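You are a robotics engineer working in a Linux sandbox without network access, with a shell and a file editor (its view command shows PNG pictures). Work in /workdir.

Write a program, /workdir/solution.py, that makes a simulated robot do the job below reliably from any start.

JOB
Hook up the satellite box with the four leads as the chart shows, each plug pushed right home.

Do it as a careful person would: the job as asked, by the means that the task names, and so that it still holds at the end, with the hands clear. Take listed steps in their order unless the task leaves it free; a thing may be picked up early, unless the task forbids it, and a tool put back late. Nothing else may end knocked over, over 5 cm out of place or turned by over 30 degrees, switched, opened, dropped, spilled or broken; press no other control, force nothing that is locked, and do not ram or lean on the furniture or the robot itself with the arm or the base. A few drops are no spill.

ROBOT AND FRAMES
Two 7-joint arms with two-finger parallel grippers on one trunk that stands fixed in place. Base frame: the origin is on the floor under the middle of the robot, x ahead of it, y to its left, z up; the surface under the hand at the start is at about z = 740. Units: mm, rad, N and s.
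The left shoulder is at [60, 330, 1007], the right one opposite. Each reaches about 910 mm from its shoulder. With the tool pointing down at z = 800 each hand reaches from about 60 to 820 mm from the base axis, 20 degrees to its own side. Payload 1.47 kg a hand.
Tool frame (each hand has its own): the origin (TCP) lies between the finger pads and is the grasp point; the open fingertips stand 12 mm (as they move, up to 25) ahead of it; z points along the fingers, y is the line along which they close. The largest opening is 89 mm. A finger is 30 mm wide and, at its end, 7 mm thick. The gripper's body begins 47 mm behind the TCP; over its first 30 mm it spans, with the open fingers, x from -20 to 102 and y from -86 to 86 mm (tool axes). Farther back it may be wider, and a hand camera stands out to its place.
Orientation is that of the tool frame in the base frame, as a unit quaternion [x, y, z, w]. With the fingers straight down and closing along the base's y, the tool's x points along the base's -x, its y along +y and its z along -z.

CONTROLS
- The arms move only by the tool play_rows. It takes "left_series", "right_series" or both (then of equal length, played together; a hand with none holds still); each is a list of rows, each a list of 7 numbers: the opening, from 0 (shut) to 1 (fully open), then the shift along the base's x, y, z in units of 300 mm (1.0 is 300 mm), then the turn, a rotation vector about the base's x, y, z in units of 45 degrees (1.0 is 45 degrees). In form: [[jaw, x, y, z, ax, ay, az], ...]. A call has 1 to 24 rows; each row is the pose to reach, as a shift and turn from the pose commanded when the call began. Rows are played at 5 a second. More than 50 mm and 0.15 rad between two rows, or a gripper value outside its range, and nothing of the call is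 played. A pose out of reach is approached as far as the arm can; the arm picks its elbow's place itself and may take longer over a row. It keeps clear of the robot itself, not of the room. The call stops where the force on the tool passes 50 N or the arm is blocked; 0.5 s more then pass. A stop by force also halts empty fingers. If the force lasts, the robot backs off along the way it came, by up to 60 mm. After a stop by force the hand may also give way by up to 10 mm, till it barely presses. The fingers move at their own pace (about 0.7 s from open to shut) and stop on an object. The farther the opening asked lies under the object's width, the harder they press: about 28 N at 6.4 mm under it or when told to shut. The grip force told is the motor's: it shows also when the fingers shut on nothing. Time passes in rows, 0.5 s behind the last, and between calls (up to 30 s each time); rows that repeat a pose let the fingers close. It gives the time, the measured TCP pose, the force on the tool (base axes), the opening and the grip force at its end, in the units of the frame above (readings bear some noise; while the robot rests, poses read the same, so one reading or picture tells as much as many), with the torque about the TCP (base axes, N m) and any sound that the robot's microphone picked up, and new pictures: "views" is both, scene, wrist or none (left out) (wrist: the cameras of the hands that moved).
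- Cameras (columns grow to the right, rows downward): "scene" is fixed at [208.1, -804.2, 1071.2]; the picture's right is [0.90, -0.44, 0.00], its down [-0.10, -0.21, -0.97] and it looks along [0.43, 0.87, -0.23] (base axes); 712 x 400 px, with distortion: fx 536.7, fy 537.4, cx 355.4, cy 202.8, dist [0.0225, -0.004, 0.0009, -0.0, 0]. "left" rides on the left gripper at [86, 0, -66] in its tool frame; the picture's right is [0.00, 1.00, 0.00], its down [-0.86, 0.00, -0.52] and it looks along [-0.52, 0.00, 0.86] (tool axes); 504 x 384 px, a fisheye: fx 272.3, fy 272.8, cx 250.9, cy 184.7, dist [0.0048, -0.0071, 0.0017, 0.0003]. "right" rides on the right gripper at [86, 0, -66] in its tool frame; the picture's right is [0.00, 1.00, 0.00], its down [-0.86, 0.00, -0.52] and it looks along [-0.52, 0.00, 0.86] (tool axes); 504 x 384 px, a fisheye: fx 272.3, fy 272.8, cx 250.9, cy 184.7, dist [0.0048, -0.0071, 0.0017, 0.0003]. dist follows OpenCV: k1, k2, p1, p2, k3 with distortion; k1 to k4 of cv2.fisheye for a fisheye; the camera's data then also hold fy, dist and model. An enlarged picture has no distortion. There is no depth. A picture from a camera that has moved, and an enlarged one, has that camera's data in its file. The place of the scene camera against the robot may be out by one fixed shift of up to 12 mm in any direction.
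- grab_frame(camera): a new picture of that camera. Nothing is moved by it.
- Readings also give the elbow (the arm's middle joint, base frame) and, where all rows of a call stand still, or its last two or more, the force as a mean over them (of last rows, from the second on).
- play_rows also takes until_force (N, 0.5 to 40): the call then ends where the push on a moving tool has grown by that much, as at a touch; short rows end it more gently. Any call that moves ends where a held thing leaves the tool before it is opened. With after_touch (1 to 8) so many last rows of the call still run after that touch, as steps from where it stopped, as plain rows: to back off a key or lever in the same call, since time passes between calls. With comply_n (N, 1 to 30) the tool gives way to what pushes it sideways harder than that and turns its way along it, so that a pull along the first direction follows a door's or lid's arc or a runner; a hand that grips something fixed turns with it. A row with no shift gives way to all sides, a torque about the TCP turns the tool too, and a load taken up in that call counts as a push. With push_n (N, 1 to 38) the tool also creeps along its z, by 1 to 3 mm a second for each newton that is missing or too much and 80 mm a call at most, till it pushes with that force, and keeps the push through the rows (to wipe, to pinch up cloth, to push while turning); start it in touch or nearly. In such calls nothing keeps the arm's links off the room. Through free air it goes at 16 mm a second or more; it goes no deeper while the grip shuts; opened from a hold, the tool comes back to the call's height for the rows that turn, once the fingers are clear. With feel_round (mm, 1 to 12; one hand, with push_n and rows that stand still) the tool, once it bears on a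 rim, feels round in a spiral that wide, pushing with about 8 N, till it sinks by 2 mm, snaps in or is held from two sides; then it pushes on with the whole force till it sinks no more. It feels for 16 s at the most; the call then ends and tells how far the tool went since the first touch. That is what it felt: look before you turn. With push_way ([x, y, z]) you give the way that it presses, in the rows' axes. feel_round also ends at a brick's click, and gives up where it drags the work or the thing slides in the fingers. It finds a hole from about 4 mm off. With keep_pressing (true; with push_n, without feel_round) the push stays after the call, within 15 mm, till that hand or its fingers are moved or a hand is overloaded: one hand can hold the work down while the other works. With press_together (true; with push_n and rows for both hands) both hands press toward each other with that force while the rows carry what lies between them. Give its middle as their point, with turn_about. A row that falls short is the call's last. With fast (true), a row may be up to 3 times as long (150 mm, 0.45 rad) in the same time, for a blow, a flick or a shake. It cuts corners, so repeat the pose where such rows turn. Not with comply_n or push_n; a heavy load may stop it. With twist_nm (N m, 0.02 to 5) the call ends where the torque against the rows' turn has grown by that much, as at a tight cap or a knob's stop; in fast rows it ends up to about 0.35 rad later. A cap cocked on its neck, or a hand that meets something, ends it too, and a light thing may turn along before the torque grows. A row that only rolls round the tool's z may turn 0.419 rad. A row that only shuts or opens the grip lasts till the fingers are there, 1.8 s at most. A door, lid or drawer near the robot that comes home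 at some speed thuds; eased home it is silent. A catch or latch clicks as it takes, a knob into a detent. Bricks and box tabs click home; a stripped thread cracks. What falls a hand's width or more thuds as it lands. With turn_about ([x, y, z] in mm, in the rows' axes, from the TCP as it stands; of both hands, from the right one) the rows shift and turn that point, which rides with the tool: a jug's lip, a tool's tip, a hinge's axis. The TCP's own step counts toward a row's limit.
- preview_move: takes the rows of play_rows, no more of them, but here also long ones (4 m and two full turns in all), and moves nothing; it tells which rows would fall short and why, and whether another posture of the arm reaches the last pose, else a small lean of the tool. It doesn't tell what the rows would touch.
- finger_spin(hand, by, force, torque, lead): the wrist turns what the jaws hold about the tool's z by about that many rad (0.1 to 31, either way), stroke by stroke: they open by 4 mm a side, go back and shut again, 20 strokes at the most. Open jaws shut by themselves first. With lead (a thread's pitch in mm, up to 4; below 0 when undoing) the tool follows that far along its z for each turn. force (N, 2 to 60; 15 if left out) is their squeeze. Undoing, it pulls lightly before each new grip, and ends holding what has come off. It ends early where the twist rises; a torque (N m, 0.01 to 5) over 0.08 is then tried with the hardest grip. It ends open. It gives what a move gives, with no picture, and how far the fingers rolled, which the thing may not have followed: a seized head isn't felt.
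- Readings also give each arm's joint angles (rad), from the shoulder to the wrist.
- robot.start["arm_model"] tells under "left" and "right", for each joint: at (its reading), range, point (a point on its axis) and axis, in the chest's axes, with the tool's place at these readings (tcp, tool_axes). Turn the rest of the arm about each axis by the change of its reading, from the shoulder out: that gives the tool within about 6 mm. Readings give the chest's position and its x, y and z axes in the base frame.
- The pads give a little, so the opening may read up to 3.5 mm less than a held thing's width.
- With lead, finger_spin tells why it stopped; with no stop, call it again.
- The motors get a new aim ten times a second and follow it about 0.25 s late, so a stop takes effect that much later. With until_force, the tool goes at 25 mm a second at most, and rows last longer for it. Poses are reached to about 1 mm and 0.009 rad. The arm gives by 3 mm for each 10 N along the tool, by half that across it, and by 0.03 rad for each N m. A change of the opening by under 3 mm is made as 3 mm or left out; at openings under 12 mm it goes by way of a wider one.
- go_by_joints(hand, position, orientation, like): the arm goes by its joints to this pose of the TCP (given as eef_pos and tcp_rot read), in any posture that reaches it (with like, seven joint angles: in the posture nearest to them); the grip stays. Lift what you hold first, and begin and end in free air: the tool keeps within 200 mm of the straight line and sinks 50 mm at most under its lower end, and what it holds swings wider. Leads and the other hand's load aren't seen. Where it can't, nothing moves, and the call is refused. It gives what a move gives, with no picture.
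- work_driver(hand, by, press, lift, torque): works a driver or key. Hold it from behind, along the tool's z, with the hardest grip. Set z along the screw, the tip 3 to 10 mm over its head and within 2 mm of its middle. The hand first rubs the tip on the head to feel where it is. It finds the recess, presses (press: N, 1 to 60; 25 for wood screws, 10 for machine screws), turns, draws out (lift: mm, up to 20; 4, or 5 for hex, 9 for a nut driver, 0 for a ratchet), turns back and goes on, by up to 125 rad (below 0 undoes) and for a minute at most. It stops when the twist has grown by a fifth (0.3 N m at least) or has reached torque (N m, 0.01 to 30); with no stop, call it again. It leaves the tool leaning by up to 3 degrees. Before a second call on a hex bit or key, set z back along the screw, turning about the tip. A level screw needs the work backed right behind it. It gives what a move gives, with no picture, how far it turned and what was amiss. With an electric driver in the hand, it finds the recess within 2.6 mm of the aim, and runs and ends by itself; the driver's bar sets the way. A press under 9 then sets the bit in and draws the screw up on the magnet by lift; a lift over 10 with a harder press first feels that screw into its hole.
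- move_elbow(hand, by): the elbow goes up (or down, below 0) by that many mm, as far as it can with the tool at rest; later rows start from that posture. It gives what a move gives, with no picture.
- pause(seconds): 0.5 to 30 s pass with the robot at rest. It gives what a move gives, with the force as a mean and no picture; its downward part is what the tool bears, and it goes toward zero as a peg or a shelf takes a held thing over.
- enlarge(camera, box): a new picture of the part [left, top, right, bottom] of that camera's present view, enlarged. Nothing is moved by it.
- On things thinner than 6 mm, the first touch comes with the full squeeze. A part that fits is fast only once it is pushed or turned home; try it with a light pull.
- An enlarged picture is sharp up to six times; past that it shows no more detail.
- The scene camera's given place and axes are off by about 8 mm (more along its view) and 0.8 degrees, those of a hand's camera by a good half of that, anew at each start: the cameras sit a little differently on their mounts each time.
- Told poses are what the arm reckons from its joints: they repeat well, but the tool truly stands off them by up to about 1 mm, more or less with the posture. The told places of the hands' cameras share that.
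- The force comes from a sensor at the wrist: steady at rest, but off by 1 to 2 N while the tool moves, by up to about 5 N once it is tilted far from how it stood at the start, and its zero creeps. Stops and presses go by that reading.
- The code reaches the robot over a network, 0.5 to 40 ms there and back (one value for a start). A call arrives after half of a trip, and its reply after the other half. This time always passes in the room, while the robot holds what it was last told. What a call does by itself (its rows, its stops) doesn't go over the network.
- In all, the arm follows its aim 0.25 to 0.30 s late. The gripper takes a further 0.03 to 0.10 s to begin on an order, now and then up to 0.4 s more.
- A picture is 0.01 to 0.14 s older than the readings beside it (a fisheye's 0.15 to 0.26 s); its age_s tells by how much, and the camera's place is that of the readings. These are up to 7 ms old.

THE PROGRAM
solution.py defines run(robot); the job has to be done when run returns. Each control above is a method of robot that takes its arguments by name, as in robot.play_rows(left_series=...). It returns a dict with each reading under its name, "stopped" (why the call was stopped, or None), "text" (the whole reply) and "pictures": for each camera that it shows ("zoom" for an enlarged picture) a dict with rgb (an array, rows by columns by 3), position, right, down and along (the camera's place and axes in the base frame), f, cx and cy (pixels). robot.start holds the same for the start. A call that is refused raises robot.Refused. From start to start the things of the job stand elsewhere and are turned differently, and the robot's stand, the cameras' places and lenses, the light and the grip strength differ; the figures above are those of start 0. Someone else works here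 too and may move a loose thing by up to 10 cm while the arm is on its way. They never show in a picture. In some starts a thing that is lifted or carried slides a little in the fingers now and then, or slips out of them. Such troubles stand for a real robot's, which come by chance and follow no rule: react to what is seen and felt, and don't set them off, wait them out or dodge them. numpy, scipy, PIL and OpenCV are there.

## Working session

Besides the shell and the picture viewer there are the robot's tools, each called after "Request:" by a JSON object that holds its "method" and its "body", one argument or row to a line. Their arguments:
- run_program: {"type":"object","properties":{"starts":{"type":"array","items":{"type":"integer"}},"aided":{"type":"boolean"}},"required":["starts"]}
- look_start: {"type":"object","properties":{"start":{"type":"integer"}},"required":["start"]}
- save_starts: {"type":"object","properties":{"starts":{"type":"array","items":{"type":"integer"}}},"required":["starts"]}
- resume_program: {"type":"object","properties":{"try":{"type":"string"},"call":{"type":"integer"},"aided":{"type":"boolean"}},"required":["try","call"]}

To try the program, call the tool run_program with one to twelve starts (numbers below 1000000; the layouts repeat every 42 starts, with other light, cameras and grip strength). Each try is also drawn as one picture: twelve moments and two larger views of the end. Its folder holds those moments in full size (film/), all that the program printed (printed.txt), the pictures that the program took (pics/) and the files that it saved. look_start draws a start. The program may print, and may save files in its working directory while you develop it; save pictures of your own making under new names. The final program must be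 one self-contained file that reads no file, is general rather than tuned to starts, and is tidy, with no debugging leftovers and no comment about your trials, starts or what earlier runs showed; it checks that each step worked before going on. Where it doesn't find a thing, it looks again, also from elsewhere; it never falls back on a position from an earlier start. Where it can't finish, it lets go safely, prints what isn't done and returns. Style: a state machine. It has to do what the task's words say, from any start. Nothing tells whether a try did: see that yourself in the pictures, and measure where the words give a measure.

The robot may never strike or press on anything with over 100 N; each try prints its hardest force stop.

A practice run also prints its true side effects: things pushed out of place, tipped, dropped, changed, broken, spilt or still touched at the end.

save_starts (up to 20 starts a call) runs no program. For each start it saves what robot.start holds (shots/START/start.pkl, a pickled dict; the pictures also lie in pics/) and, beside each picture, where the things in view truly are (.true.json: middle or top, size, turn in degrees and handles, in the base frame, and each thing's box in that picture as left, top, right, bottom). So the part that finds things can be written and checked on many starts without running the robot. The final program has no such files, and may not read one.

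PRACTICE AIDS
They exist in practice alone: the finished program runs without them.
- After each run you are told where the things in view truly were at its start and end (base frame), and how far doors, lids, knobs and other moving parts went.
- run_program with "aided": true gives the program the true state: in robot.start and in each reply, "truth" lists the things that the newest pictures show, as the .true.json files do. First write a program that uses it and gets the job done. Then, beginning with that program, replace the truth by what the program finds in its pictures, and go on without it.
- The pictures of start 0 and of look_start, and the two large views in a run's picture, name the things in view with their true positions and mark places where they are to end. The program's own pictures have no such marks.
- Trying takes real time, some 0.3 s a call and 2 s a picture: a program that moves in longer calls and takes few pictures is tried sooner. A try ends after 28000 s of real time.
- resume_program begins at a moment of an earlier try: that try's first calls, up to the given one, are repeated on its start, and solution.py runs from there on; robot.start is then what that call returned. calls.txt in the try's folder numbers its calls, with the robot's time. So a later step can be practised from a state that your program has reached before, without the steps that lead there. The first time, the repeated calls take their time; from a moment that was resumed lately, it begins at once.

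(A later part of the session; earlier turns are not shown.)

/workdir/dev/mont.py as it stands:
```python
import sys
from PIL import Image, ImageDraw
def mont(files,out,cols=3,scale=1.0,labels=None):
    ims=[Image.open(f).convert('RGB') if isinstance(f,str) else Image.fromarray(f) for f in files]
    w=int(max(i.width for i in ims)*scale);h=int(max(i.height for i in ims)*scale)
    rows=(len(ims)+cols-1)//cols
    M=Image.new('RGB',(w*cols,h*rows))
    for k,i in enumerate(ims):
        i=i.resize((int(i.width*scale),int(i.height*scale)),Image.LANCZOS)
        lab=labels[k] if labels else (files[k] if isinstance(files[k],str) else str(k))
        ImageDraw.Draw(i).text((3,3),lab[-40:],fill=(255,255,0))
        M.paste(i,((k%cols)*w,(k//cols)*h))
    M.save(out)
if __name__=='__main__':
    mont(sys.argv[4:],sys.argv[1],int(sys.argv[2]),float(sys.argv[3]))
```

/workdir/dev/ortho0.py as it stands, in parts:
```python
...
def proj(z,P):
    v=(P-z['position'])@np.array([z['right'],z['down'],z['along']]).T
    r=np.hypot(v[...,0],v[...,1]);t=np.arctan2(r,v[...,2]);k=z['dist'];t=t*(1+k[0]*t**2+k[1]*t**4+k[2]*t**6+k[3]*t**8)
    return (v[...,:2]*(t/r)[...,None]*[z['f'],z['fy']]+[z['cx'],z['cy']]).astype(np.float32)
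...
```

View /workdir/v/a.png

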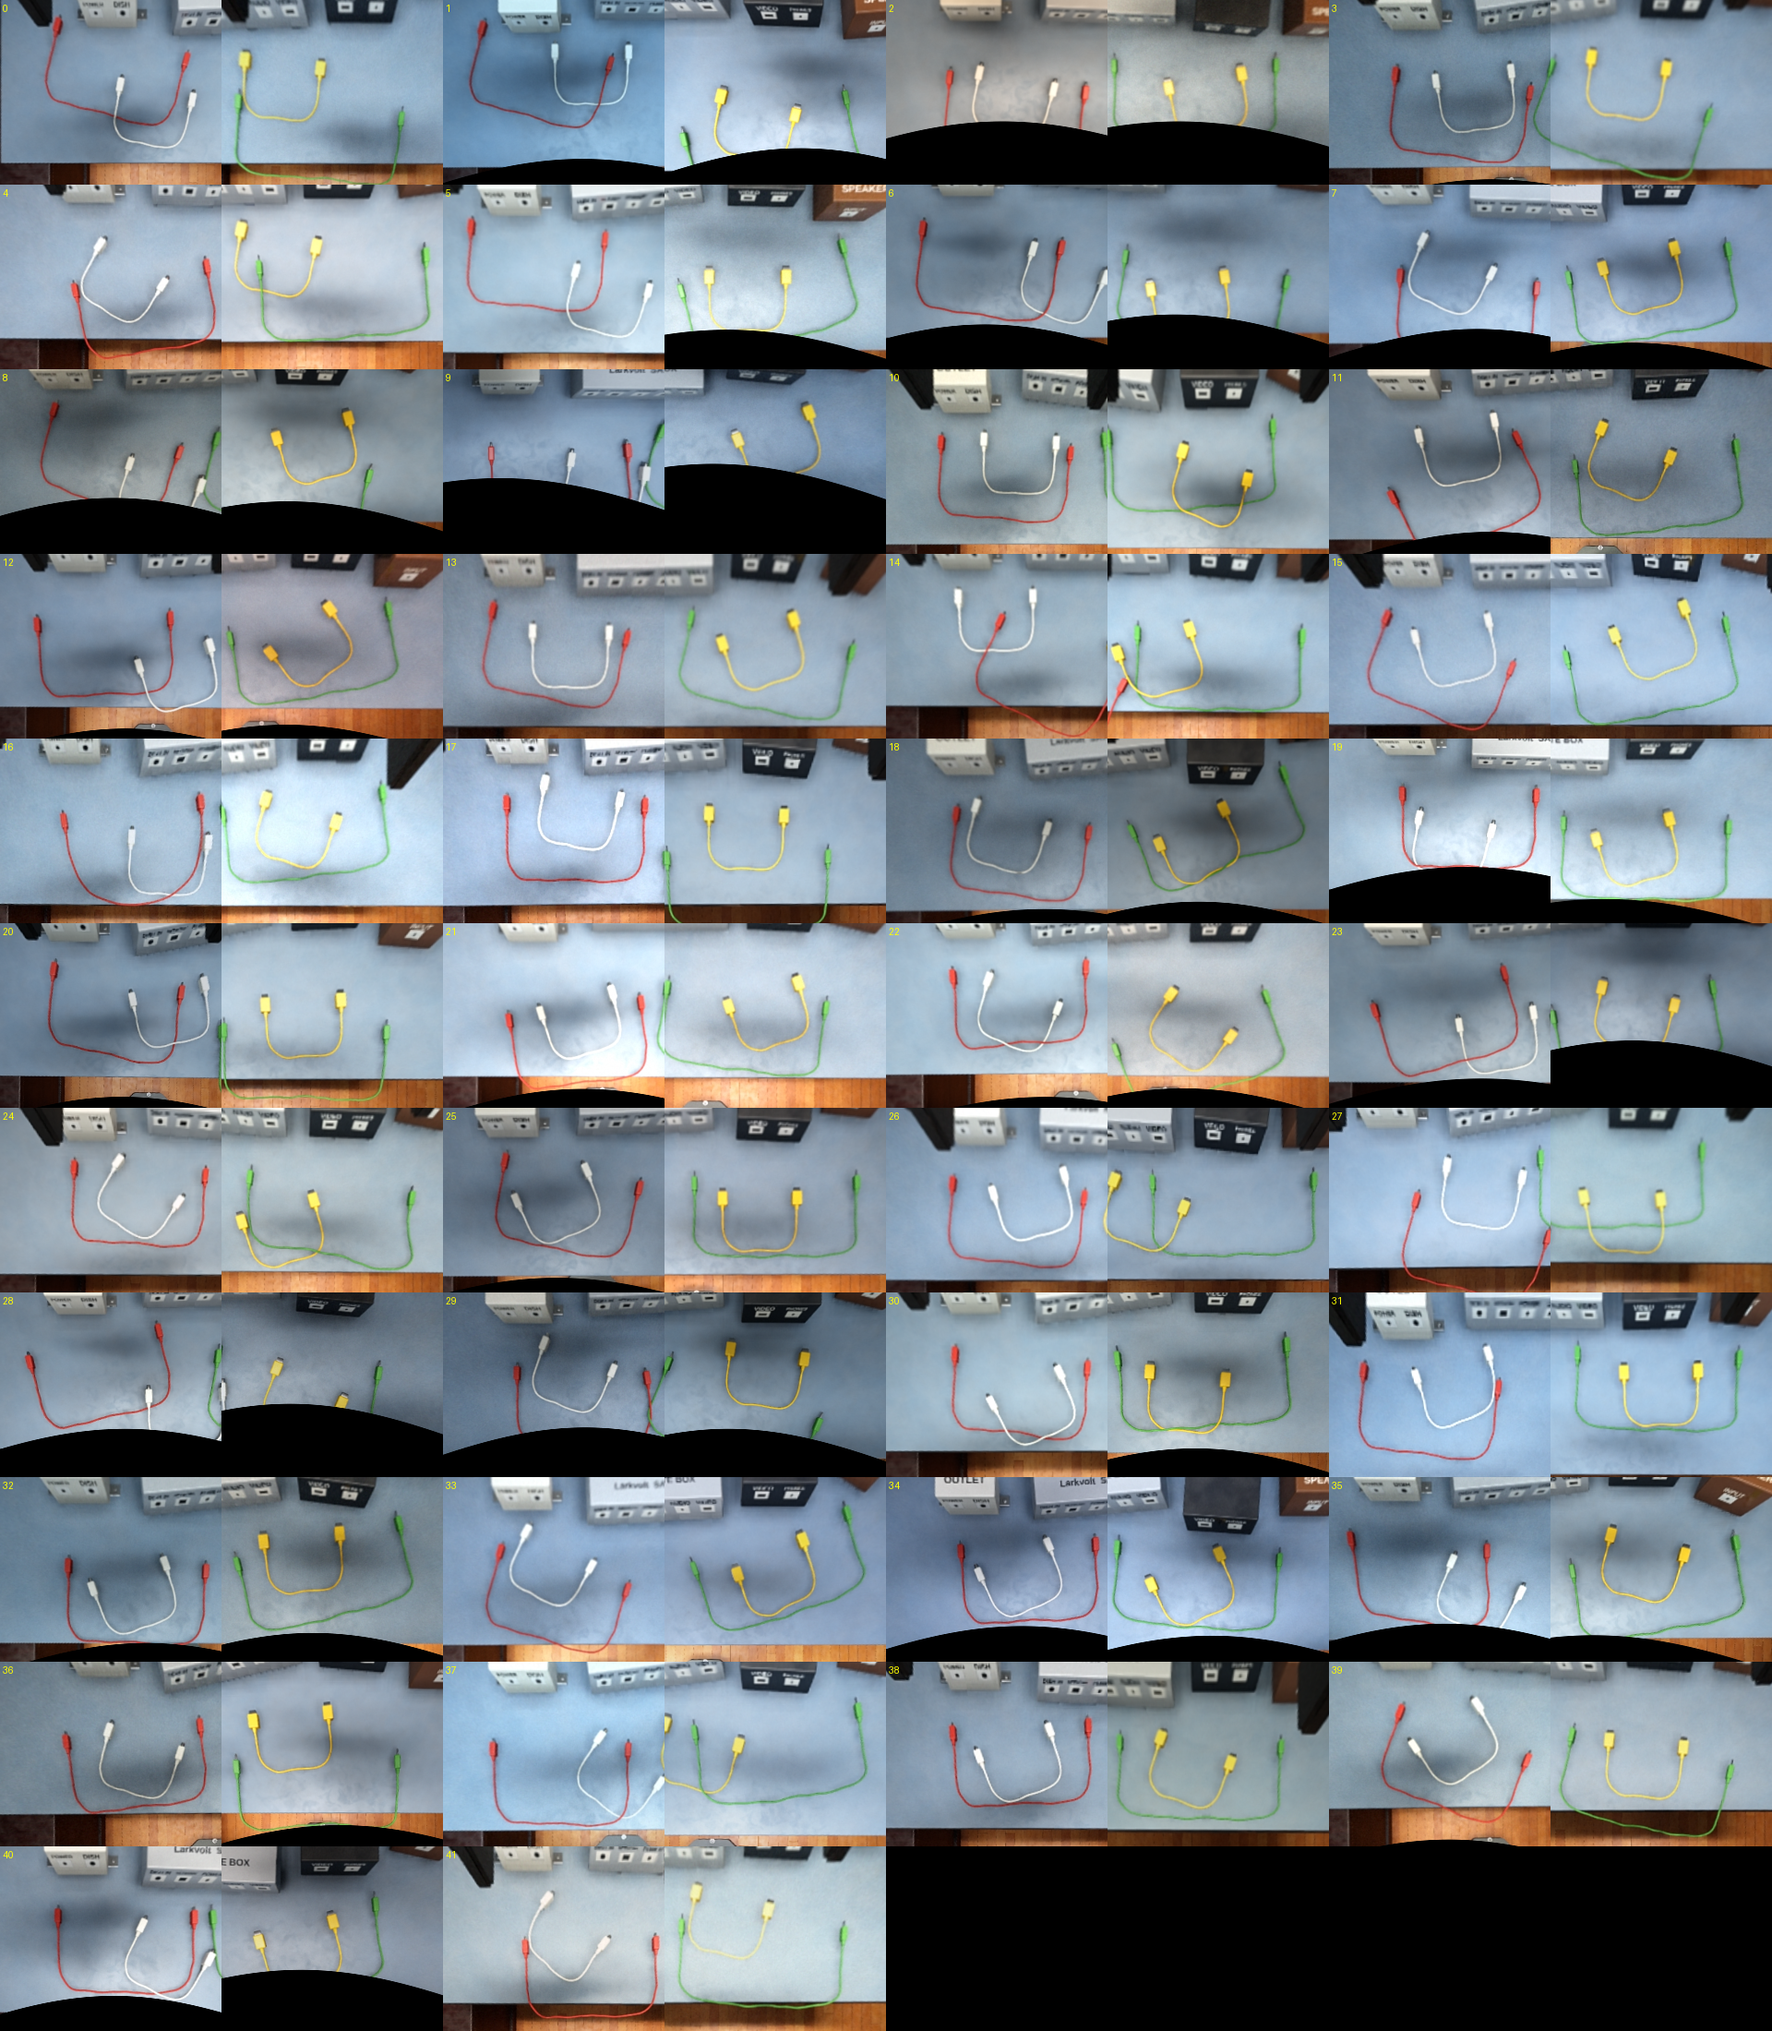

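```bash
cd /workdir; mkdir -p parts
cat > parts/10_head.py <<'E'
"""Hook up the satellite box with its four leads, as the chart shows.

A state machine (class Job) finds the devices and the plugs with the hand
cameras, then takes one plug after the other, lines it up with its socket by
eye and pushes it home by feel.  Lengths are in mm, forces in N, angles in rad.
"""
from dataclasses import dataclass

import cv2
import numpy as np
from scipy import ndimage
from scipy.optimize import least_squares, minimize
from scipy.spatial.transform import Rotation

DEG = np.pi / 180
UP = np.array([0.0, 0.0, 1.0])
SIDE = {"left": 1.0, "right": -1.0}


# ---------------------------------------------------------------- the things

@dataclass(frozen=True)
class Socket:
    offset: float        # to the left of the middle of the device's face
    hole: tuple          # (diameter,) or (width, height)
    label: tuple         # width and height of the lettering over it


@dataclass(frozen=True)
class Device:
    size: tuple          # width, depth and height of the case
    shades: tuple        # of the face, the socket plates and the lettering
    sockets: dict


@dataclass(frozen=True)
class Lead:
    ends: tuple          # the two sockets that the chart joins, the left one first
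    hand: str
    width: float         # of a plug's body
    height: float
    nose: float          # length of the metal part
    nose_size: tuple     # its width and height


DEVICES = {
    "box": Device((300, 150, 64), (0.5, 0.75, 0.1), {
        "DISH IN": Socket(123, (10.2,), (38, 7.5)),
        "NETWORK": Socket(75, (13.2, 9.2), (38, 5.3)),
        "POWER": Socket(27, (6.7,), (38, 7.0)),
        "USB": Socket(-21, (13.2, 5.7), (27, 9.0)),
        "AUDIO": Socket(-69, (4.7,), (38, 8.7)),
        "VIDEO": Socket(-119, (15.2, 5.7), (38, 9.0))}),
    "television": Device((138, 163, 64), (0.15, 0.75, 0.75), {
        "VIDEO": Socket(30, (15.2, 5.7), (38, 9.0)),
        "PHONES": Socket(-30, (4.7,), (38, 6.7))}),
    "outlet": Device((108, 60, 64), (0.7, 0.72, 0.1), {
        "POWER": Socket(27, (6.7,), (38, 7.0)),
        "DISH": Socket(-27, (10.2,), (30, 9.0))}),
    "speaker": Device((110, 140, 80), (0.25, 0.7, 0.7), {
        "INPUT": Socket(0, (4.7,), (38, 9.3))}),
}

CHART = {
    "red": Lead((("outlet", "POWER"), ("box", "POWER")), "left", 13, 13, 9.5, (5.5, 5.5)),
    "white": Lead((("outlet", "DISH"), ("box", "DISH IN")), "left", 15, 15, 9, (9, 9)),
    "yellow": Lead((("box", "VIDEO"), ("television", "VIDEO")), "right", 21, 12, 9, (14, 4.5)),
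    "green": Lead((("box", "AUDIO"), ("speaker", "INPUT")), "right", 12, 12, 14, (3.5, 3.5)),
}

TABLE_Z = 740.0
SOCKET_HEIGHT = 35.0
PLATE = (28.0, 19.0)
BODY = 30.0              # length of a plug's body; the plug's frame lies in its middle
ROUNDING = 2.0           # of the body's edges
BOOT = (10.0, 4.2, 2.8)  # the cone behind the body: length, root radius, end radius
CORD = 2.0               # radius

FINGER_REACH = 25.0      # of the nearly shut fingers past the TCP
FINGER_HALF = 15.0
FINGER_THICK = 7.0
LEAN = 20 * DEG          # the fingers point this far forward while they hold a plug


# ------------------------------------------------------------------ geometry

def unit(v):
    return v / np.maximum(np.linalg.norm(v, axis=-1, keepdims=True), 1e-9)


def wrap(angle):
    return (angle + np.pi) % (2 * np.pi) - np.pi


def ahead(yaw):
    return np.array([np.cos(yaw), np.sin(yaw), 0.0])


def leftward(yaw):
    return np.array([-np.sin(yaw), np.cos(yaw), 0.0])


def turn(vector):
    return cv2.Rodrigues(np.asarray(vector, float))[0]


def turn_between(start, end):
    return Rotation.from_matrix(end @ start.T).as_rotvec()


def heading(yaw, pitch=0.0, roll=0.0):
    """Axes (forward, left, up) of a thing; a pitch above zero raises its nose."""
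    return turn([0, 0, yaw]) @ turn([0, -pitch, 0]) @ turn([roll, 0, 0])


def hand_axes(yaw, lean, roll=0.0):
    """Tool axes with the fingers down, leaning forward, and the camera behind them."""
    return heading(yaw, 0.0, roll) @ heading(0.0, lean) @ np.diag([-1.0, 1.0, -1.0])


@dataclass
class Pose:
    place: np.ndarray
    axes: np.ndarray

    def __call__(self, points):
        return np.asarray(points, float) @ self.axes.T + self.place

    def __matmul__(self, other):
        return Pose(self(other.place), self.axes @ other.axes)

    def inverse(self):
        return Pose(-self.place @ self.axes, self.axes.T)

    def local(self, points):
        return (np.asarray(points, float) - self.place) @ self.axes

    def shifted(self, by):
        return Pose(self.place + by, self.axes)

    def nudged(self, by):
        """Shifted by by[:3] and turned by by[3:6], both in its own axes."""
        return Pose(self(by[:3]), self.axes @ turn(by[3:6]))

    @property
    def yaw(self):
        return np.arctan2(self.axes[1, 0], self.axes[0, 0])

    @property
    def pitch(self):
        return np.arcsin(np.clip(self.axes[2, 0], -1, 1))


def box_corners(low, high):
    return np.array([[x, y, z] for x in (low[0], high[0]) for y in (low[1], high[1])
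                     for z in (low[2], high[2])], float)


def solids(name):
    """The boxes (low and high corner) that a device fills, in the frame of its face."""
    width, depth, height = DEVICES[name].size
    boxes = [((0, -width / 2, -SOCKET_HEIGHT), (depth, width / 2, height - SOCKET_HEIGHT))]
    if name == "television":
        boxes.append(((118, -85, height - SOCKET_HEIGHT), (depth, 85, 190 - SOCKET_HEIGHT)))
    if name == "outlet":
        boxes.append(((15, -76, -SOCKET_HEIGHT), (45, 76, 5 - SOCKET_HEIGHT)))
    return boxes


E
cat > parts/20_view.py <<'E'
# ------------------------------------------------------------------ pictures

def sample(image, pixels):
    """The image's values at an array of (column, row) places, black outside it."""
    flat = np.clip(pixels, -1e4, 1e4).astype(np.float32).reshape(-1, 2)
    padded = np.zeros((-(-len(flat) // 1024) * 1024, 2), np.float32)
    padded[:len(flat)] = flat
    values = cv2.remap(image, padded.reshape(-1, 1024, 2), None, cv2.INTER_LINEAR)
    return values.reshape(-1, *image.shape[2:])[:len(flat)].reshape(pixels.shape[:-1] + image.shape[2:])


class View:
    """A picture with its camera.  fix corrects the camera's place, axes and focal length."""

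    def __init__(self, picture, fix):
        self.rgb = np.asarray(picture["rgb"], np.float32)
        self.grey = self.rgb.mean(axis=2)
        axes = np.array([picture["right"], picture["down"], picture["along"]], float).T
        self.told = Pose(np.array(picture["position"], float), Rotation.from_matrix(axes).as_matrix())
        self.focal = np.array([picture["f"], picture.get("fy", picture["f"])])
        self.centre = np.array([picture["cx"], picture["cy"]])
        self.fisheye = picture["dist"] if picture.get("model") == "fisheye" else None
        self.fix = fix

    @property
    def eye(self):
        return self.told(self.fix[:3])

    def project(self, points, fix=None):
        fix = self.fix if fix is None else fix
        v = self.told.nudged(fix).local(points)
        if self.fisheye is None:
            flat = v[..., :2] / np.maximum(v[..., 2:], 1.0)
        else:
            radius = np.maximum(np.hypot(v[..., 0], v[..., 1]), 1e-9)
            angle = np.arctan2(radius, v[..., 2])
            angle = angle * np.polyval([*self.fisheye[::-1], 1.0], angle ** 2)
            flat = v[..., :2] * (angle / radius)[..., None]
        return flat * self.focal * (1 + fix[6]) + self.centre

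    def shows(self, pixels, margin=2):
        rows, columns = self.grey.shape
        inside = ((pixels > margin) & (pixels < [columns - 1 - margin, rows - 1 - margin])).all(axis=-1)
        if self.fisheye is not None:
            inside &= np.linalg.norm(pixels - self.centre, axis=-1) < 1.03 * self.focal[0]
        return inside

    def scale(self, point):
        """Pixels for each mm at that point."""
        return self.focal[0] / np.linalg.norm(point - self.eye)


@dataclass
class Edges:
    """Edge points of a model (in its frame) and where a picture shows them."""
    view: View
    points: np.ndarray
    outward: np.ndarray
    kinds: np.ndarray
    seen: np.ndarray
    normals: np.ndarray

    def misses(self, pose, swell=0.0, fix=None):
        """How far the model's edges lie outside those seen, in pixels."""
        pixels = self.view.project(pose(self.points + self.outward * np.reshape(swell, (-1, 1))), fix)
        return ((pixels - self.seen) * self.normals).sum(axis=1)


def edge_frames(view, pose, model):
    """Places, directions and outward normals in the picture of a model's edge points."""
    points, along, outward, _ = model
    pixels = view.project(pose(points))
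    tangents = unit(view.project(pose(points + 0.1 * along)) - pixels)
    normals = tangents[:, ::-1] * [1, -1]
    normals *= np.sign(((view.project(pose(points + 0.1 * outward)) - pixels) * normals).sum(axis=1))[:, None]
    return pixels, tangents, normals


def find_edges(view, pose, model, reach, strength):
    """Search across each edge of the model, reach pixels either way, for the clearest step.

    strength rates a step from the colours just inside and just outside it; 1 is barely enough.
    """
    pixels, tangents, normals = edge_frames(view, pose, model)
    steps = np.arange(-np.ceil(reach) - 3, np.ceil(reach) + 3.1, 0.5)
    grid = (pixels[:, None, None] + normals[:, None, None] * steps[None, :, None, None]
            + tangents[:, None, None] * np.arange(-2.0, 3.0)[None, None, :, None])
    profile = ndimage.gaussian_filter1d(sample(view.rgb, grid).mean(axis=2), 1.5, axis=1)
    rating = strength(profile[:, :-6], profile[:, 6:])
    steps = steps[3:-3]
    peaks = (rating[:, 1:-1] >= rating[:, :-2]) & (rating[:, 1:-1] > rating[:, 2:])
    weighted = peaks * rating[:, 1:-1] * np.exp(-0.5 * (steps[1:-1] / reach) ** 2)
    best = weighted.argmax(axis=1) + 1
    before, top, after = (rating[np.arange(len(best)), best + k] for k in (-1, 0, 1))
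    shift = steps[best] + 0.25 * (after - before) / np.maximum(2 * top - before - after, 1e-6)
    good = (weighted.max(axis=1) > 0) & (top > 1) & view.shows(pixels, reach + 4)
    return Edges(view, model[0][good], model[2][good], model[3][good],
                 (pixels + normals * shift[:, None])[good], normals[good])


def soften(errors):
    """Errors (in sigmas) reshaped so that least squares cares little for outliers."""
    return np.sign(errors) * np.sqrt(2 * np.log1p(0.5 * errors ** 2))


def line_edge(start, end, outward, kind, spacing):
    start, end = np.asarray(start, float), np.asarray(end, float)
    count = max(2, int(np.linalg.norm(end - start) / spacing))
    return [(start + (end - start) * (k + 0.5) / count, unit(end - start), outward, kind) for k in range(count)]


def as_model(rows):
    """Rows of (point, direction, outward, kind) as four arrays."""
    return tuple(np.array(column) for column in zip(*rows))


E
cat > parts/30_devices.py <<'E'
# ------------------------------------------------------- seeing the devices
# A device's pose is that of its face: the origin in the middle of the row of
# sockets, x into the device, y to the left.

HOLE_EDGE, PLATE_EDGE = 0, 1
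FACE_ROWS = (24.0, -24.0)


def face_pose(x, y, yaw):
    return Pose(np.array([x, y, TABLE_Z + SOCKET_HEIGHT]), heading(yaw))


def draw_face(name, pitch):
    """What a device's face looks like from the front, at pitch mm for each pixel."""
    device, fine = DEVICES[name], 8
    face, plate, ink = device.shades
    columns, rows = int((device.size[0] - 6) / pitch), int((FACE_ROWS[0] - FACE_ROWS[1]) / pitch)
    y, z = np.meshgrid(((columns * fine - 1) / 2 - np.arange(columns * fine)) * pitch / fine,
                       FACE_ROWS[0] - (np.arange(rows * fine) + 0.5) * pitch / fine)
    image = np.full(y.shape, face, np.float32)
    for label, socket in device.sockets.items():
        across = socket.offset - y
        image[(abs(across) < PLATE[0] / 2) & (abs(z) < PLATE[1] / 2)] = plate
        if len(socket.hole) == 1:
            image[np.hypot(across, z) < socket.hole[0] / 2] = 0.05
        else:
            image[(abs(across) < socket.hole[0] / 2) & (abs(z) < socket.hole[1] / 2)] = 0.05
        text = cv2.putText(np.zeros((80, 400), np.uint8), label, (10, 60), cv2.FONT_HERSHEY_SIMPLEX, 2, 1, 8)
        left, top, width, height = cv2.boundingRect(text)
        cover = sample(text.astype(np.float32), np.stack(
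            [left + (across / socket.label[0] + 0.5) * width,
             top + ((16.5 - z) / socket.label[1] + 0.5) * height], axis=-1))
        image += cover * (ink - image)
    return cv2.GaussianBlur(cv2.resize(image, (columns, rows), interpolation=cv2.INTER_AREA), (0, 0), 1.2 / pitch)


class FaceFinder:
    """Finds the devices' faces in a wide picture by trying upright planes against their drawings."""
    PITCH = 2.0

    def __init__(self, view):
        self.camera = view.told.nudged(view.fix)
        self.lens = np.array([[250.0, 0, 400], [0, 250.0, 260], [0, 0, 1]])
        column, row = np.meshgrid(np.arange(800.0), np.arange(520.0))
        rays = np.stack([column, row, np.ones_like(row)], axis=-1) @ np.linalg.inv(self.lens).T
        self.rgb = cv2.GaussianBlur(sample(view.rgb, view.project(self.camera(100 * rays))), (0, 0), 0.7)
        self.grey = self.rgb.mean(axis=2)

    def front(self, image, face, columns, rows):
        """The picture laid on the plane of that face."""
        corner = self.camera.local(face([0, (columns - 1) * self.PITCH / 2, FACE_ROWS[0] - self.PITCH / 2]))
        steps = -self.PITCH * self.camera.axes.T @ face.axes[:, 1:]
        return cv2.warpPerspective(image, self.lens @ np.column_stack([steps, corner]), (columns, rows),
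                                   flags=cv2.INTER_LINEAR | cv2.WARP_INVERSE_MAP)

    def likeness(self, drawing, face):
        patch = self.front(self.grey, face, *drawing.shape[::-1])
        return float(cv2.matchTemplate(patch, drawing, cv2.TM_CCOEFF_NORMED)[0, 0]) if patch.std() > 3 else 0.0

    def is_brown(self, face):
        red, _, blue = np.median(self.front(self.rgb, face, 50, 24), axis=(0, 1))
        return red > 1.45 * blue + 3

    def find(self, name, others):
        """The best place for that device clear of the others, and how well it matches (up to 1)."""
        drawing = draw_face(name, self.PITCH)
        rows, columns = drawing.shape
        guesses = []
        for yaw in np.arange(-44, 45, 4 if name == "box" else 8) * DEG:
            for distance in np.geomspace(120, 620, 130):
                plane = face_pose(*(self.camera.place + distance * ahead(yaw))[:2], yaw)
                scores = cv2.matchTemplate(self.front(self.grey, plane, 560, rows), drawing, cv2.TM_CCOEFF_NORMED)[0]
                scores[scores > 0.99] = 0
                for k in np.flatnonzero((scores == ndimage.maximum_filter1d(scores, 31)) & (scores > 0.4)):
                    guesses.append((scores[k], *plane([0, ((560 - columns) / 2 - k) * self.PITCH, 0])[:2], yaw))
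        best, tried = (None, 0.0), []
        for _, *guess in sorted(guesses, reverse=True):
            face = face_pose(*guess)
            if (any(np.linalg.norm(face.place - place) < 12 for place in tried)
                    or any(overlap(name, face, *other) for other in others.items() if other[0] != name)
                    or self.is_brown(face) != (name == "speaker")):
                continue
            tried.append(face.place)
            fit = minimize(lambda p: -self.likeness(drawing, face_pose(*p)), guess, method="Nelder-Mead", options={
                "initial_simplex": guess + np.vstack([np.zeros(3), np.diag([2, 2, 0.04])]), "maxfev": 120})
            if -fit.fun > best[1]:
                best = (face_pose(*fit.x), -fit.fun)
            if len(tried) == 8:
                break
        return best


def overlap(name, face, other_name, other_face):
    """Would a device at that place stand in the other one, or right before or behind it?"""
    return abs(face.place[1] - other_face.place[1]) < (DEVICES[name].size[0] + DEVICES[other_name].size[0]) / 2 - 30


def socket_model(name, labels, plates=True):
    """The edges of these sockets' holes and, where they stand out from the face, of their plates."""
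    device, rows = DEVICES[name], []

    def rectangle(middle, width, height, kind, spacing):
        for sign in (1, -1):
            y, z = np.array([0, 1.0, 0]), sign * UP
            rows.extend(line_edge(middle + z * height / 2 - y * (width / 2 - 1),
                                  middle + z * height / 2 + y * (width / 2 - 1), z, kind, spacing))
            rows.extend(line_edge(middle + sign * y * width / 2 - z * (height / 2 - 1),
                                  middle + sign * y * width / 2 + z * (height / 2 - 1), sign * y, kind, spacing * 0.6))

    for label in labels:
        socket = device.sockets[label]
        middle = np.array([0.0, socket.offset, 0.0])
        if len(socket.hole) == 2:
            rectangle(middle, *socket.hole, HOLE_EDGE, 1.2)
        else:
            for angle in np.arange(24) * np.pi / 12:
                out = np.array([0, np.cos(angle), np.sin(angle)])
                rows.append((middle + out * socket.hole[0] / 2, np.cross([1, 0, 0], out), out, HOLE_EDGE))
        if plates and device.shades[1] - device.shades[0] > 0.1:
            rectangle(middle, *PLATE, PLATE_EDGE, 2.5)
    points, along, outward, kinds = as_model(rows)
    return points, along, np.where(kinds[:, None] == PLATE_EDGE, -outward, outward), kinds


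def dark_to_light(inner, outer):
    return (outer - inner).mean(axis=-1) / 5


def fit_face(view, face, model, slack, reaches=(2.5, 1.2, 0.6)):
    """Fit a face to one picture.  slack: how far it may shift and turn.  Gives pose, edges and share found."""
    state, scale = np.zeros(8), view.scale(face.place)
    slack = np.r_[slack, 0.3, 0.3]
    for reach in reaches:
        edges = find_edges(view, face.nudged(state * slack), model, max(reach * scale, 2), dark_to_light)

        def misses(x):
            return edges.misses(face.nudged(x * slack), (x * slack)[6 + edges.kinds])

        sigma = max(0.4, 0.15 * reach * scale)
        state = least_squares(lambda x: np.r_[soften(misses(x) / sigma), x], state, method="lm").x
    share = (abs(misses(state)) < max(1.0, 0.2 * scale)).sum() / len(model[0])
    return face.nudged(state * slack), edges, share


def centre_face(view, name, face, labels, reach=14):
    """The face shifted so that these sockets lie on their images, keeping its height."""
    drawing = draw_face(name, 1.0)
    rows, columns = drawing.shape
    y = (columns - 1) / 2 - np.arange(-reach, columns + reach)
    z = FACE_ROWS[0] - 0.5 - np.arange(-reach, rows + reach)
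    grid = np.stack(np.broadcast_arrays(0.0, y[None], z[:, None]), axis=-1)
    front = sample(cv2.GaussianBlur(view.grey, (0, 0), 0.7 * view.scale(face.place)), view.project(face(grid)))
    scores = 0
    for label in labels:
        left = int(columns / 2 - DEVICES[name].sockets[label].offset - 21)
        scores += cv2.matchTemplate(front[:, left:left + 42 + 2 * reach], drawing[:, left:left + 42],
                                    cv2.TM_CCOEFF_NORMED) / len(labels)
    _, score, _, (column, row) = cv2.minMaxLoc(scores)
    middle = np.mean([DEVICES[name].sockets[label].offset for label in labels])
    ray = face([0, middle + reach - column, reach - row]) - view.eye
    found = view.eye + ray * (face.place[2] - view.eye[2]) / ray[2]
    return face.shifted(found - face([0, middle, 0])), score


def measure_face(view, name, face, taken=()):
    """A device's pose from a close picture of its free sockets, with the edges; None if it isn't there."""
    labels = [label for label, socket in DEVICES[name].sockets.items() if (name, label) not in taken
              and view.shows(view.project(face([[0, socket.offset + k, 0] for k in (-20, 20)])), 8).all()]
    if not labels:
        return None
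    face, score = centre_face(view, name, face, labels)
    face, edges, share = fit_face(view, face, socket_model(name, labels), [5, 5, 0.7, 0.002, 0.002, 0.1])
    return (face, edges) if score > 0.5 and share > 0.5 else None


def calibrate(sightings):
    """The correction for a hand's camera from (face, edges) of one device seen from several places."""
    face = sightings[-1][0]
    slack = np.r_[3, 3, 3, 0.006, 0.006, 0.006, 0.015,           # the camera
                  10, 10, 1.0, 0.002, 0.002, 0.05, 0.3, 0.3,     # the face and its edges
                  np.tile([0.25, 0.25, 0.25, 0.0005, 0.0005, 0.0005], len(sightings))]   # the arm, each time
    level = Pose(np.r_[face.place[:2], TABLE_Z + SOCKET_HEIGHT], heading(face.yaw))

    def errors(x):
        p = x * slack
        pose = level.nudged(p[7:13])
        return np.concatenate([0.5 * soften(edges.misses(pose.nudged(p[15 + 6 * k:21 + 6 * k]),
                                                         p[13 + edges.kinds], p[:7]) / sigma)
                               for k, (_, edges) in enumerate(sightings)] + [x])

    state = np.zeros(len(slack))
    for sigma in (3.0, 0.4):
        state = least_squares(errors, state, method="lm").x
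    return (state * slack)[:7], level.nudged((state * slack)[7:13])


E
cat > dev/build.sh <<'E'
cd /workdir; cat parts/*.py > ${1:-solution.py}
E
cat > dev/data.py <<'E'
import glob,pickle,cv2,numpy as np,os,sys
sys.path.insert(0,'/workdir/dev')
os.system('sh /workdir/dev/build.sh /workdir/dev/sol.py')
from sol import *
from mont import mont
np.set_printoptions(precision=2,suppress=True,linewidth=170)
RUNS=sorted(glob.glob('/workdir/runs/009_*')+glob.glob('/workdir/runs/010_*'),key=lambda s:int(s.split('start')[1]))
def load(run):
    L=pickle.load(open(run+'/log.pkl','rb'));out=[];T={}
    for tag,h,r,st in L:
        p=list(r['pictures'].values())[0];p['rgb']=cv2.imdecode(p['rgb'],1);out.append((tag,h,p,st))
        for t in r['truth']:
            if 'yaw' in t:T[(t['name'],round(t['centre'][1]/20) if 'plug' in t['name'] else 0)]=t
    return out,T
def trueface(T,name):
    t=T.get(({'box':'satellite box','television':'portable television'}.get(name,name),0))
    if t is None:return None
    yaw=(t['yaw']+90)*DEG
    return face_pose(*(np.array(t['centre'])-ahead(yaw)*t['size'][1]/2)[:2],yaw)
E
cat > dev/t_dev.py <<'E'
from data import *
import time
res={}
for run in RUNS:
    L,T=load(run);t0=time.time()
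    F={h:FaceFinder(View(p,np.zeros(7))) for tag,h,p,st in L if tag=='dev'}
    faces={};s=run.split('start')[1]
    for name,h in (('box','left'),('television','right'),('outlet','left'),('speaker','right')):
        f,sc=F[h].find(name,faces);tf=trueface(T,name)
        f2,sc2=F[h].find(name,{**faces,('outlet' if name!='outlet' else 'speaker'):f})
        faces[name]=f
        s+=f' {name[:3]} {sc:.2f}/{sc2:.2f} '+(f'{(f.place-tf.place)[:2].round()} {(f.yaw-tf.yaw)/DEG:.0f}' if tf else f'{f.place[:2].round()} {f.yaw/DEG:.0f}')
    print(s,round(time.time()-t0,1));fx={}
    for hand in F:
        S=[measure_face(View(p,np.zeros(7)),'box',faces['box']) for tag,h,p,st in L if tag=='cal' and h==hand]
        n=sum(x is not None for x in S);S=[x for x in S if x]
        fix,f=calibrate(S);tf=trueface(T,'box');fx[hand]=fix
        print('    ',hand[0],n,fix*[1,1,1,57.3,57.3,57.3,100],f.place-tf.place,round((f.yaw-tf.yaw)/DEG,1))
    res[run]=(faces,fx)
pickle.dump(res,open('/workdir/dev/cal.pkl','wb'))
E
python3 dev/t_dev.py
```

```text
0 box 0.84/0.00 [-3.  2.] 1 tel 0.95/0.00 [12.  4.] 1 out 0.77/0.00 [682. 339.] -1 spe 0.96/0.00 [10. -1.] -4 13.3
     r 5 [-1.37 -3.42  2.97 -0.06 -0.25 -0.31  0.33] [-0.12 -0.7   1.03] 0.3
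     l 5 [-1.14  0.4  -4.58  0.03 -0.11  0.03 -0.47] [-0.75 -1.56  0.73] 0.1Traceback (most recent call last):
  File "/workdir/dev/t_dev.py", line 10, in <module>
    f2,sc2=F[h].find(name,{**faces,('outlet' if name!='outlet' else 'speaker'):f})
           ~~~~~~~~~^^^^^^^^^^^^^^^^^^^^^^^^^^^^^^^^^^^^^^^^^^^^^^^^^^^^^^^^^^^^^^
  File "/workdir/dev/sol.py", line 365, in find
    or any(overlap(name, face, *other) for other in others.items() if other[0] != name)
       ~~~^^^^^^^^^^^^^^^^^^^^^^^^^^^^^^^^^^^^^^^^^^^^^^^^^^^^^^^^^^^^^^^^^^^^^^^^^^^^^
  File "/workdir/dev/sol.py", line 365, in <genexpr>
    or any(overlap(name, face, *other) for other in others.items() if other[0] != name)
           ~~~~~~~^^^^^^^^^^^^^^^^^^^^
  File "/workdir/dev/sol.py", line 380, in overlap
    return abs(face.place[1] - other_face.place[1]) < (DEVICES[name].size[0] + DEVICES[other_name].size[0]) / 2 - 30
                               ^^^^^^^^^^^^^^^^
AttributeError: 'NoneType' object has no attribute 'place'
```

```bash
cd /workdir; python3 - <<'E'
p='parts/30_devices.py';s=open(p).read()
s=s.replace('''        red, _, blue = np.median(self.front(self.rgb, face, 50, 24), axis=(0, 1))
        return red > 1.45 * blue + 3
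''','''        """Is the face much redder than the light things on it?"""
        colours = self.front(self.rgb, face, 50, 24).reshape(-1, 3) + 5
        light = colours[np.argsort(colours.sum(axis=1))[-60:]].mean(axis=0)
        red, _, blue = np.median(colours, axis=0) / light
        return red > 1.4 * blue
''')
open(p,'w').write(s)
p='dev/t_dev.py';s=open(p).read()
s=s.replace("        f2,sc2=F[h].find(name,{**faces,('outlet' if name!='outlet' else 'speaker'):f})\n","        if f is None: s+=' NO '+name;continue\n        sc2=0\n").replace("/{sc2:.2f}","")
open(p,'w').write(s)
E
python3 dev/t_dev.py
```

```text
0 box 0.84 [-3.  2.] 1 tel 0.95 [12.  4.] 1 out 0.77 [682. 339.] -1 spe 0.96 [10. -1.] -4 6.7
     r 5 [-1.37 -3.42  2.97 -0.06 -0.25 -0.31  0.33] [-0.12 -0.7   1.03] 0.3
     l 5 [-1.14  0.4  -4.58  0.03 -0.11  0.03 -0.47] [-0.75 -1.56  0.73] 0.1
1 box 0.74 [-8.  8.] 2 tel 0.94 [ 4. -4.] 0 NO outlet spe 0.98 [  7. -16.] -3 6.4
     l 4 [ 2.12  1.44 -5.   -0.08 -0.34  0.04 -0.17] [-0.09 -1.84 -0.61] 0.1
     r 5 [-1.64 -0.09 10.14  0.26  0.33  0.4   0.13] [-1.74 -1.22  0.47] 0.2
2 box 0.80 [ 5. -6.] -0 tel 0.97 [4. 2.] -0 NO outlet spe 0.98 [ 3. -1.] -1 6.6
     r 5 [-1.43 -1.02 -2.35  0.1   0.18 -0.22 -0.09] [-0.34 -1.34  0.88] 0.4
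     l 5 [ 2.19 -0.14  5.77  0.65  0.08  0.03 -0.49] [-0.36 -0.85  1.  ] 0.2
4 box 0.90 [ 5. -5.] -0 tel 0.92 [16. -0.] 2 NO outlet spe 0.96 [ 17. -12.] -4 6.8
     l 5 [ 1.98 -4.99 -4.89 -0.24  0.21 -0.16 -0.4 ] [ 0.29 -1.58  0.59] -0.3
     r 5 [ 3.43 -2.73  8.98  0.18 -0.17 -0.06  0.25] [-0.28 -0.24  0.98] -0.0
9 box 0.92 [-8. -7.] -1 tel 0.95 [5. 3.] 1 out 0.86 [528. 386.] 0 spe 0.97 [ 4. -5.] -2 6.6
     r 5 [ 0.06 -1.31  7.12  0.1   0.16 -0.29  0.3 ] [ 0.05 -1.51  1.41] -0.4
     l 5 [ 2.6   2.46  8.94 -0.15  0.34  0.22 -0.13] [ 0.03 -1.66  0.52] -0.5
10 box 0.59 [-4.  9.] 2 tel 0.96 [ 7. -3.] 0 out 0.74 [631. 338.] -3 spe 0.95 [ 8. -6.] 1 6.2
     r 5 [ 0.22 -0.06  2.9   0.35  0.19 -0.15  0.06] [ 0.04 -2.82  0.47] 0.4
     l 1 [ 0.01  3.36 -1.29 -0.17 -0.04 -0.09 -0.99] [12.38  2.01 -0.4 ] 0.2
14 box 0.87 [12.  6.] -1 tel 0.96 [-4. -4.] -0 NO outlet spe 0.96 [-7. -6.] -1 6.9
     l 5 [-7.41 -6.38 -7.51  0.05 -0.13 -0.01 -0.3 ] [-1.1  -0.85  0.39] -0.7
     r 4 [ 4.15  1.95  6.48  0.05  0.16 -0.26  0.24] [ 0.8  -1.15  0.53] -0.5
17 box 0.86 [5. 2.] -1 tel 0.98 [-6. -1.] 1 NO outlet spe 0.97 [-4. -1.] -3 6.5
     l 4 [-3.78  2.   11.13  0.22 -0.86  0.35  0.07] [ 0.21 -0.77  0.78] -0.1
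     r 5 [ 1.55  3.16  4.78  0.06 -0.36  0.2   0.1 ] [ 0.28 -1.64  0.69] -0.2
23 box 0.58 [-8.  2.] 0 tel 0.98 [ 5. -3.] 0 NO outlet spe 0.97 [ 6. -6.] -1 6.7
     l 5 [-0.49  2.2   1.69 -0.04  0.09 -0.04 -0.14] [-1.21 -0.6   0.45] -0.6
     r 5 [-1.22 -0.56 -1.31  0.21  0.21  0.14 -0.01] [-0.7  -0.74  0.9 ] -0.3
27 box 0.86 [-4. -3.] 0 tel 0.94 [16.  1.] 3 out 0.85 [675. 440.] 1 spe 0.93 [17. -5.] 4 6.7
     r 5 [ 3.34 -3.15 -0.22  0.34  0.12 -0.35 -0.18] [-0.22 -0.11 -0.33] -0.2
     l 5 [ 3.24  2.24 10.11  0.11 -0.23  0.37  0.07] [ 0.31  0.29 -0.15] -0.3
28 box 0.72 [-11.   1.] 1 tel 0.98 [5. 1.] 0 NO outlet spe 0.98 [ 6. -1.] -2 6.8
     r 4 [ 0.01 -0.63 -1.23  0.37  0.19 -0.37 -0.06] [-0.4  -0.75  0.13] 0.2
     l 5 [-2.38  4.17 -2.41 -0.4   0.32  0.2  -0.18] [-0.92 -1.14  0.33] -0.1
29 box 0.80 [-2. -4.] 1 tel 0.99 [ 3. -4.] -0 out 0.75 [536. 281.] -1 spe 0.98 [ 6. -7.] -1 6.3
     l 5 [ 7.31  2.56 -6.74  0.42  0.05 -0.1  -0.22] [-0.14 -2.7   0.04] 0.0
     r 5 [ 1.88  0.89 -2.63  0.36  0.43  0.04  0.  ] [-0.16 -0.47  1.21] 0.4
35 box 0.92 [-4. -3.] -1 tel 0.95 [8. 4.] 2 NO outlet spe 0.98 [ 8. -4.] -0 6.6
     r 5 [-2.25 -2.91  6.77  0.09 -0.01  0.29 -0.06] [-0.14 -0.85  0.91] 0.2
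     l 5 [-1.28  0.81  7.05  0.08  0.18 -0.43 -0.05] [-0.1  -1.93  0.28] 0.1
36 box 0.90 [3. 3.] 0 tel 0.98 [8. 1.] 2 out 0.83 [636. 393.] 0 spe 0.98 [ 7. -4.] -2 6.6
     r 5 [ 0.63 -2.65  1.44  0.15  0.16  0.01  0.12] [-0.36 -0.3   0.26] -0.4
     l 5 [-1.71 -2.92 -1.95 -0.06 -0.37  0.12 -0.28] [-0.61 -0.73 -0.04] -0.5
38 box 0.89 [-5. -2.] -0 tel 0.96 [-13.   0.] -2 NO outlet spe 0.96 [-14.   4.] 3 6.2
     r 5 [-3.5   3.38 -0.   -0.07  0.24 -0.24 -0.11] [-1.01 -1.51  0.32] 0.1
     l 5 [-0.27 -1.02  3.95 -0.36 -0.14 -0.05  0.  ] [-0.62 -1.19  0.73] -0.3
```

```bash
cd /workdir; cat > dev/t1.py <<'E'
from data import *
res=pickle.load(open('/workdir/dev/cal.pkl','rb'));ims=[]
for run in RUNS:
    L,T=load(run);faces,fx=res[run]
    v=[View(p,fx[h]) for tag,h,p,st in L if tag=='dev' and h=='left'][0]
    f=trueface(T,'box');y,z=np.meshgrid(np.arange(400,-160,-.7),np.arange(40,-45,-.7))
    ims.append(sample(v.rgb,v.project(f(np.stack([0*y,y,z],-1)))).astype(np.uint8))
mont(ims,'/workdir/v/a.png',2,1,[r.split('start')[1] for r in RUNS])
E
python3 dev/t1.py
```

```text
(no output)
```

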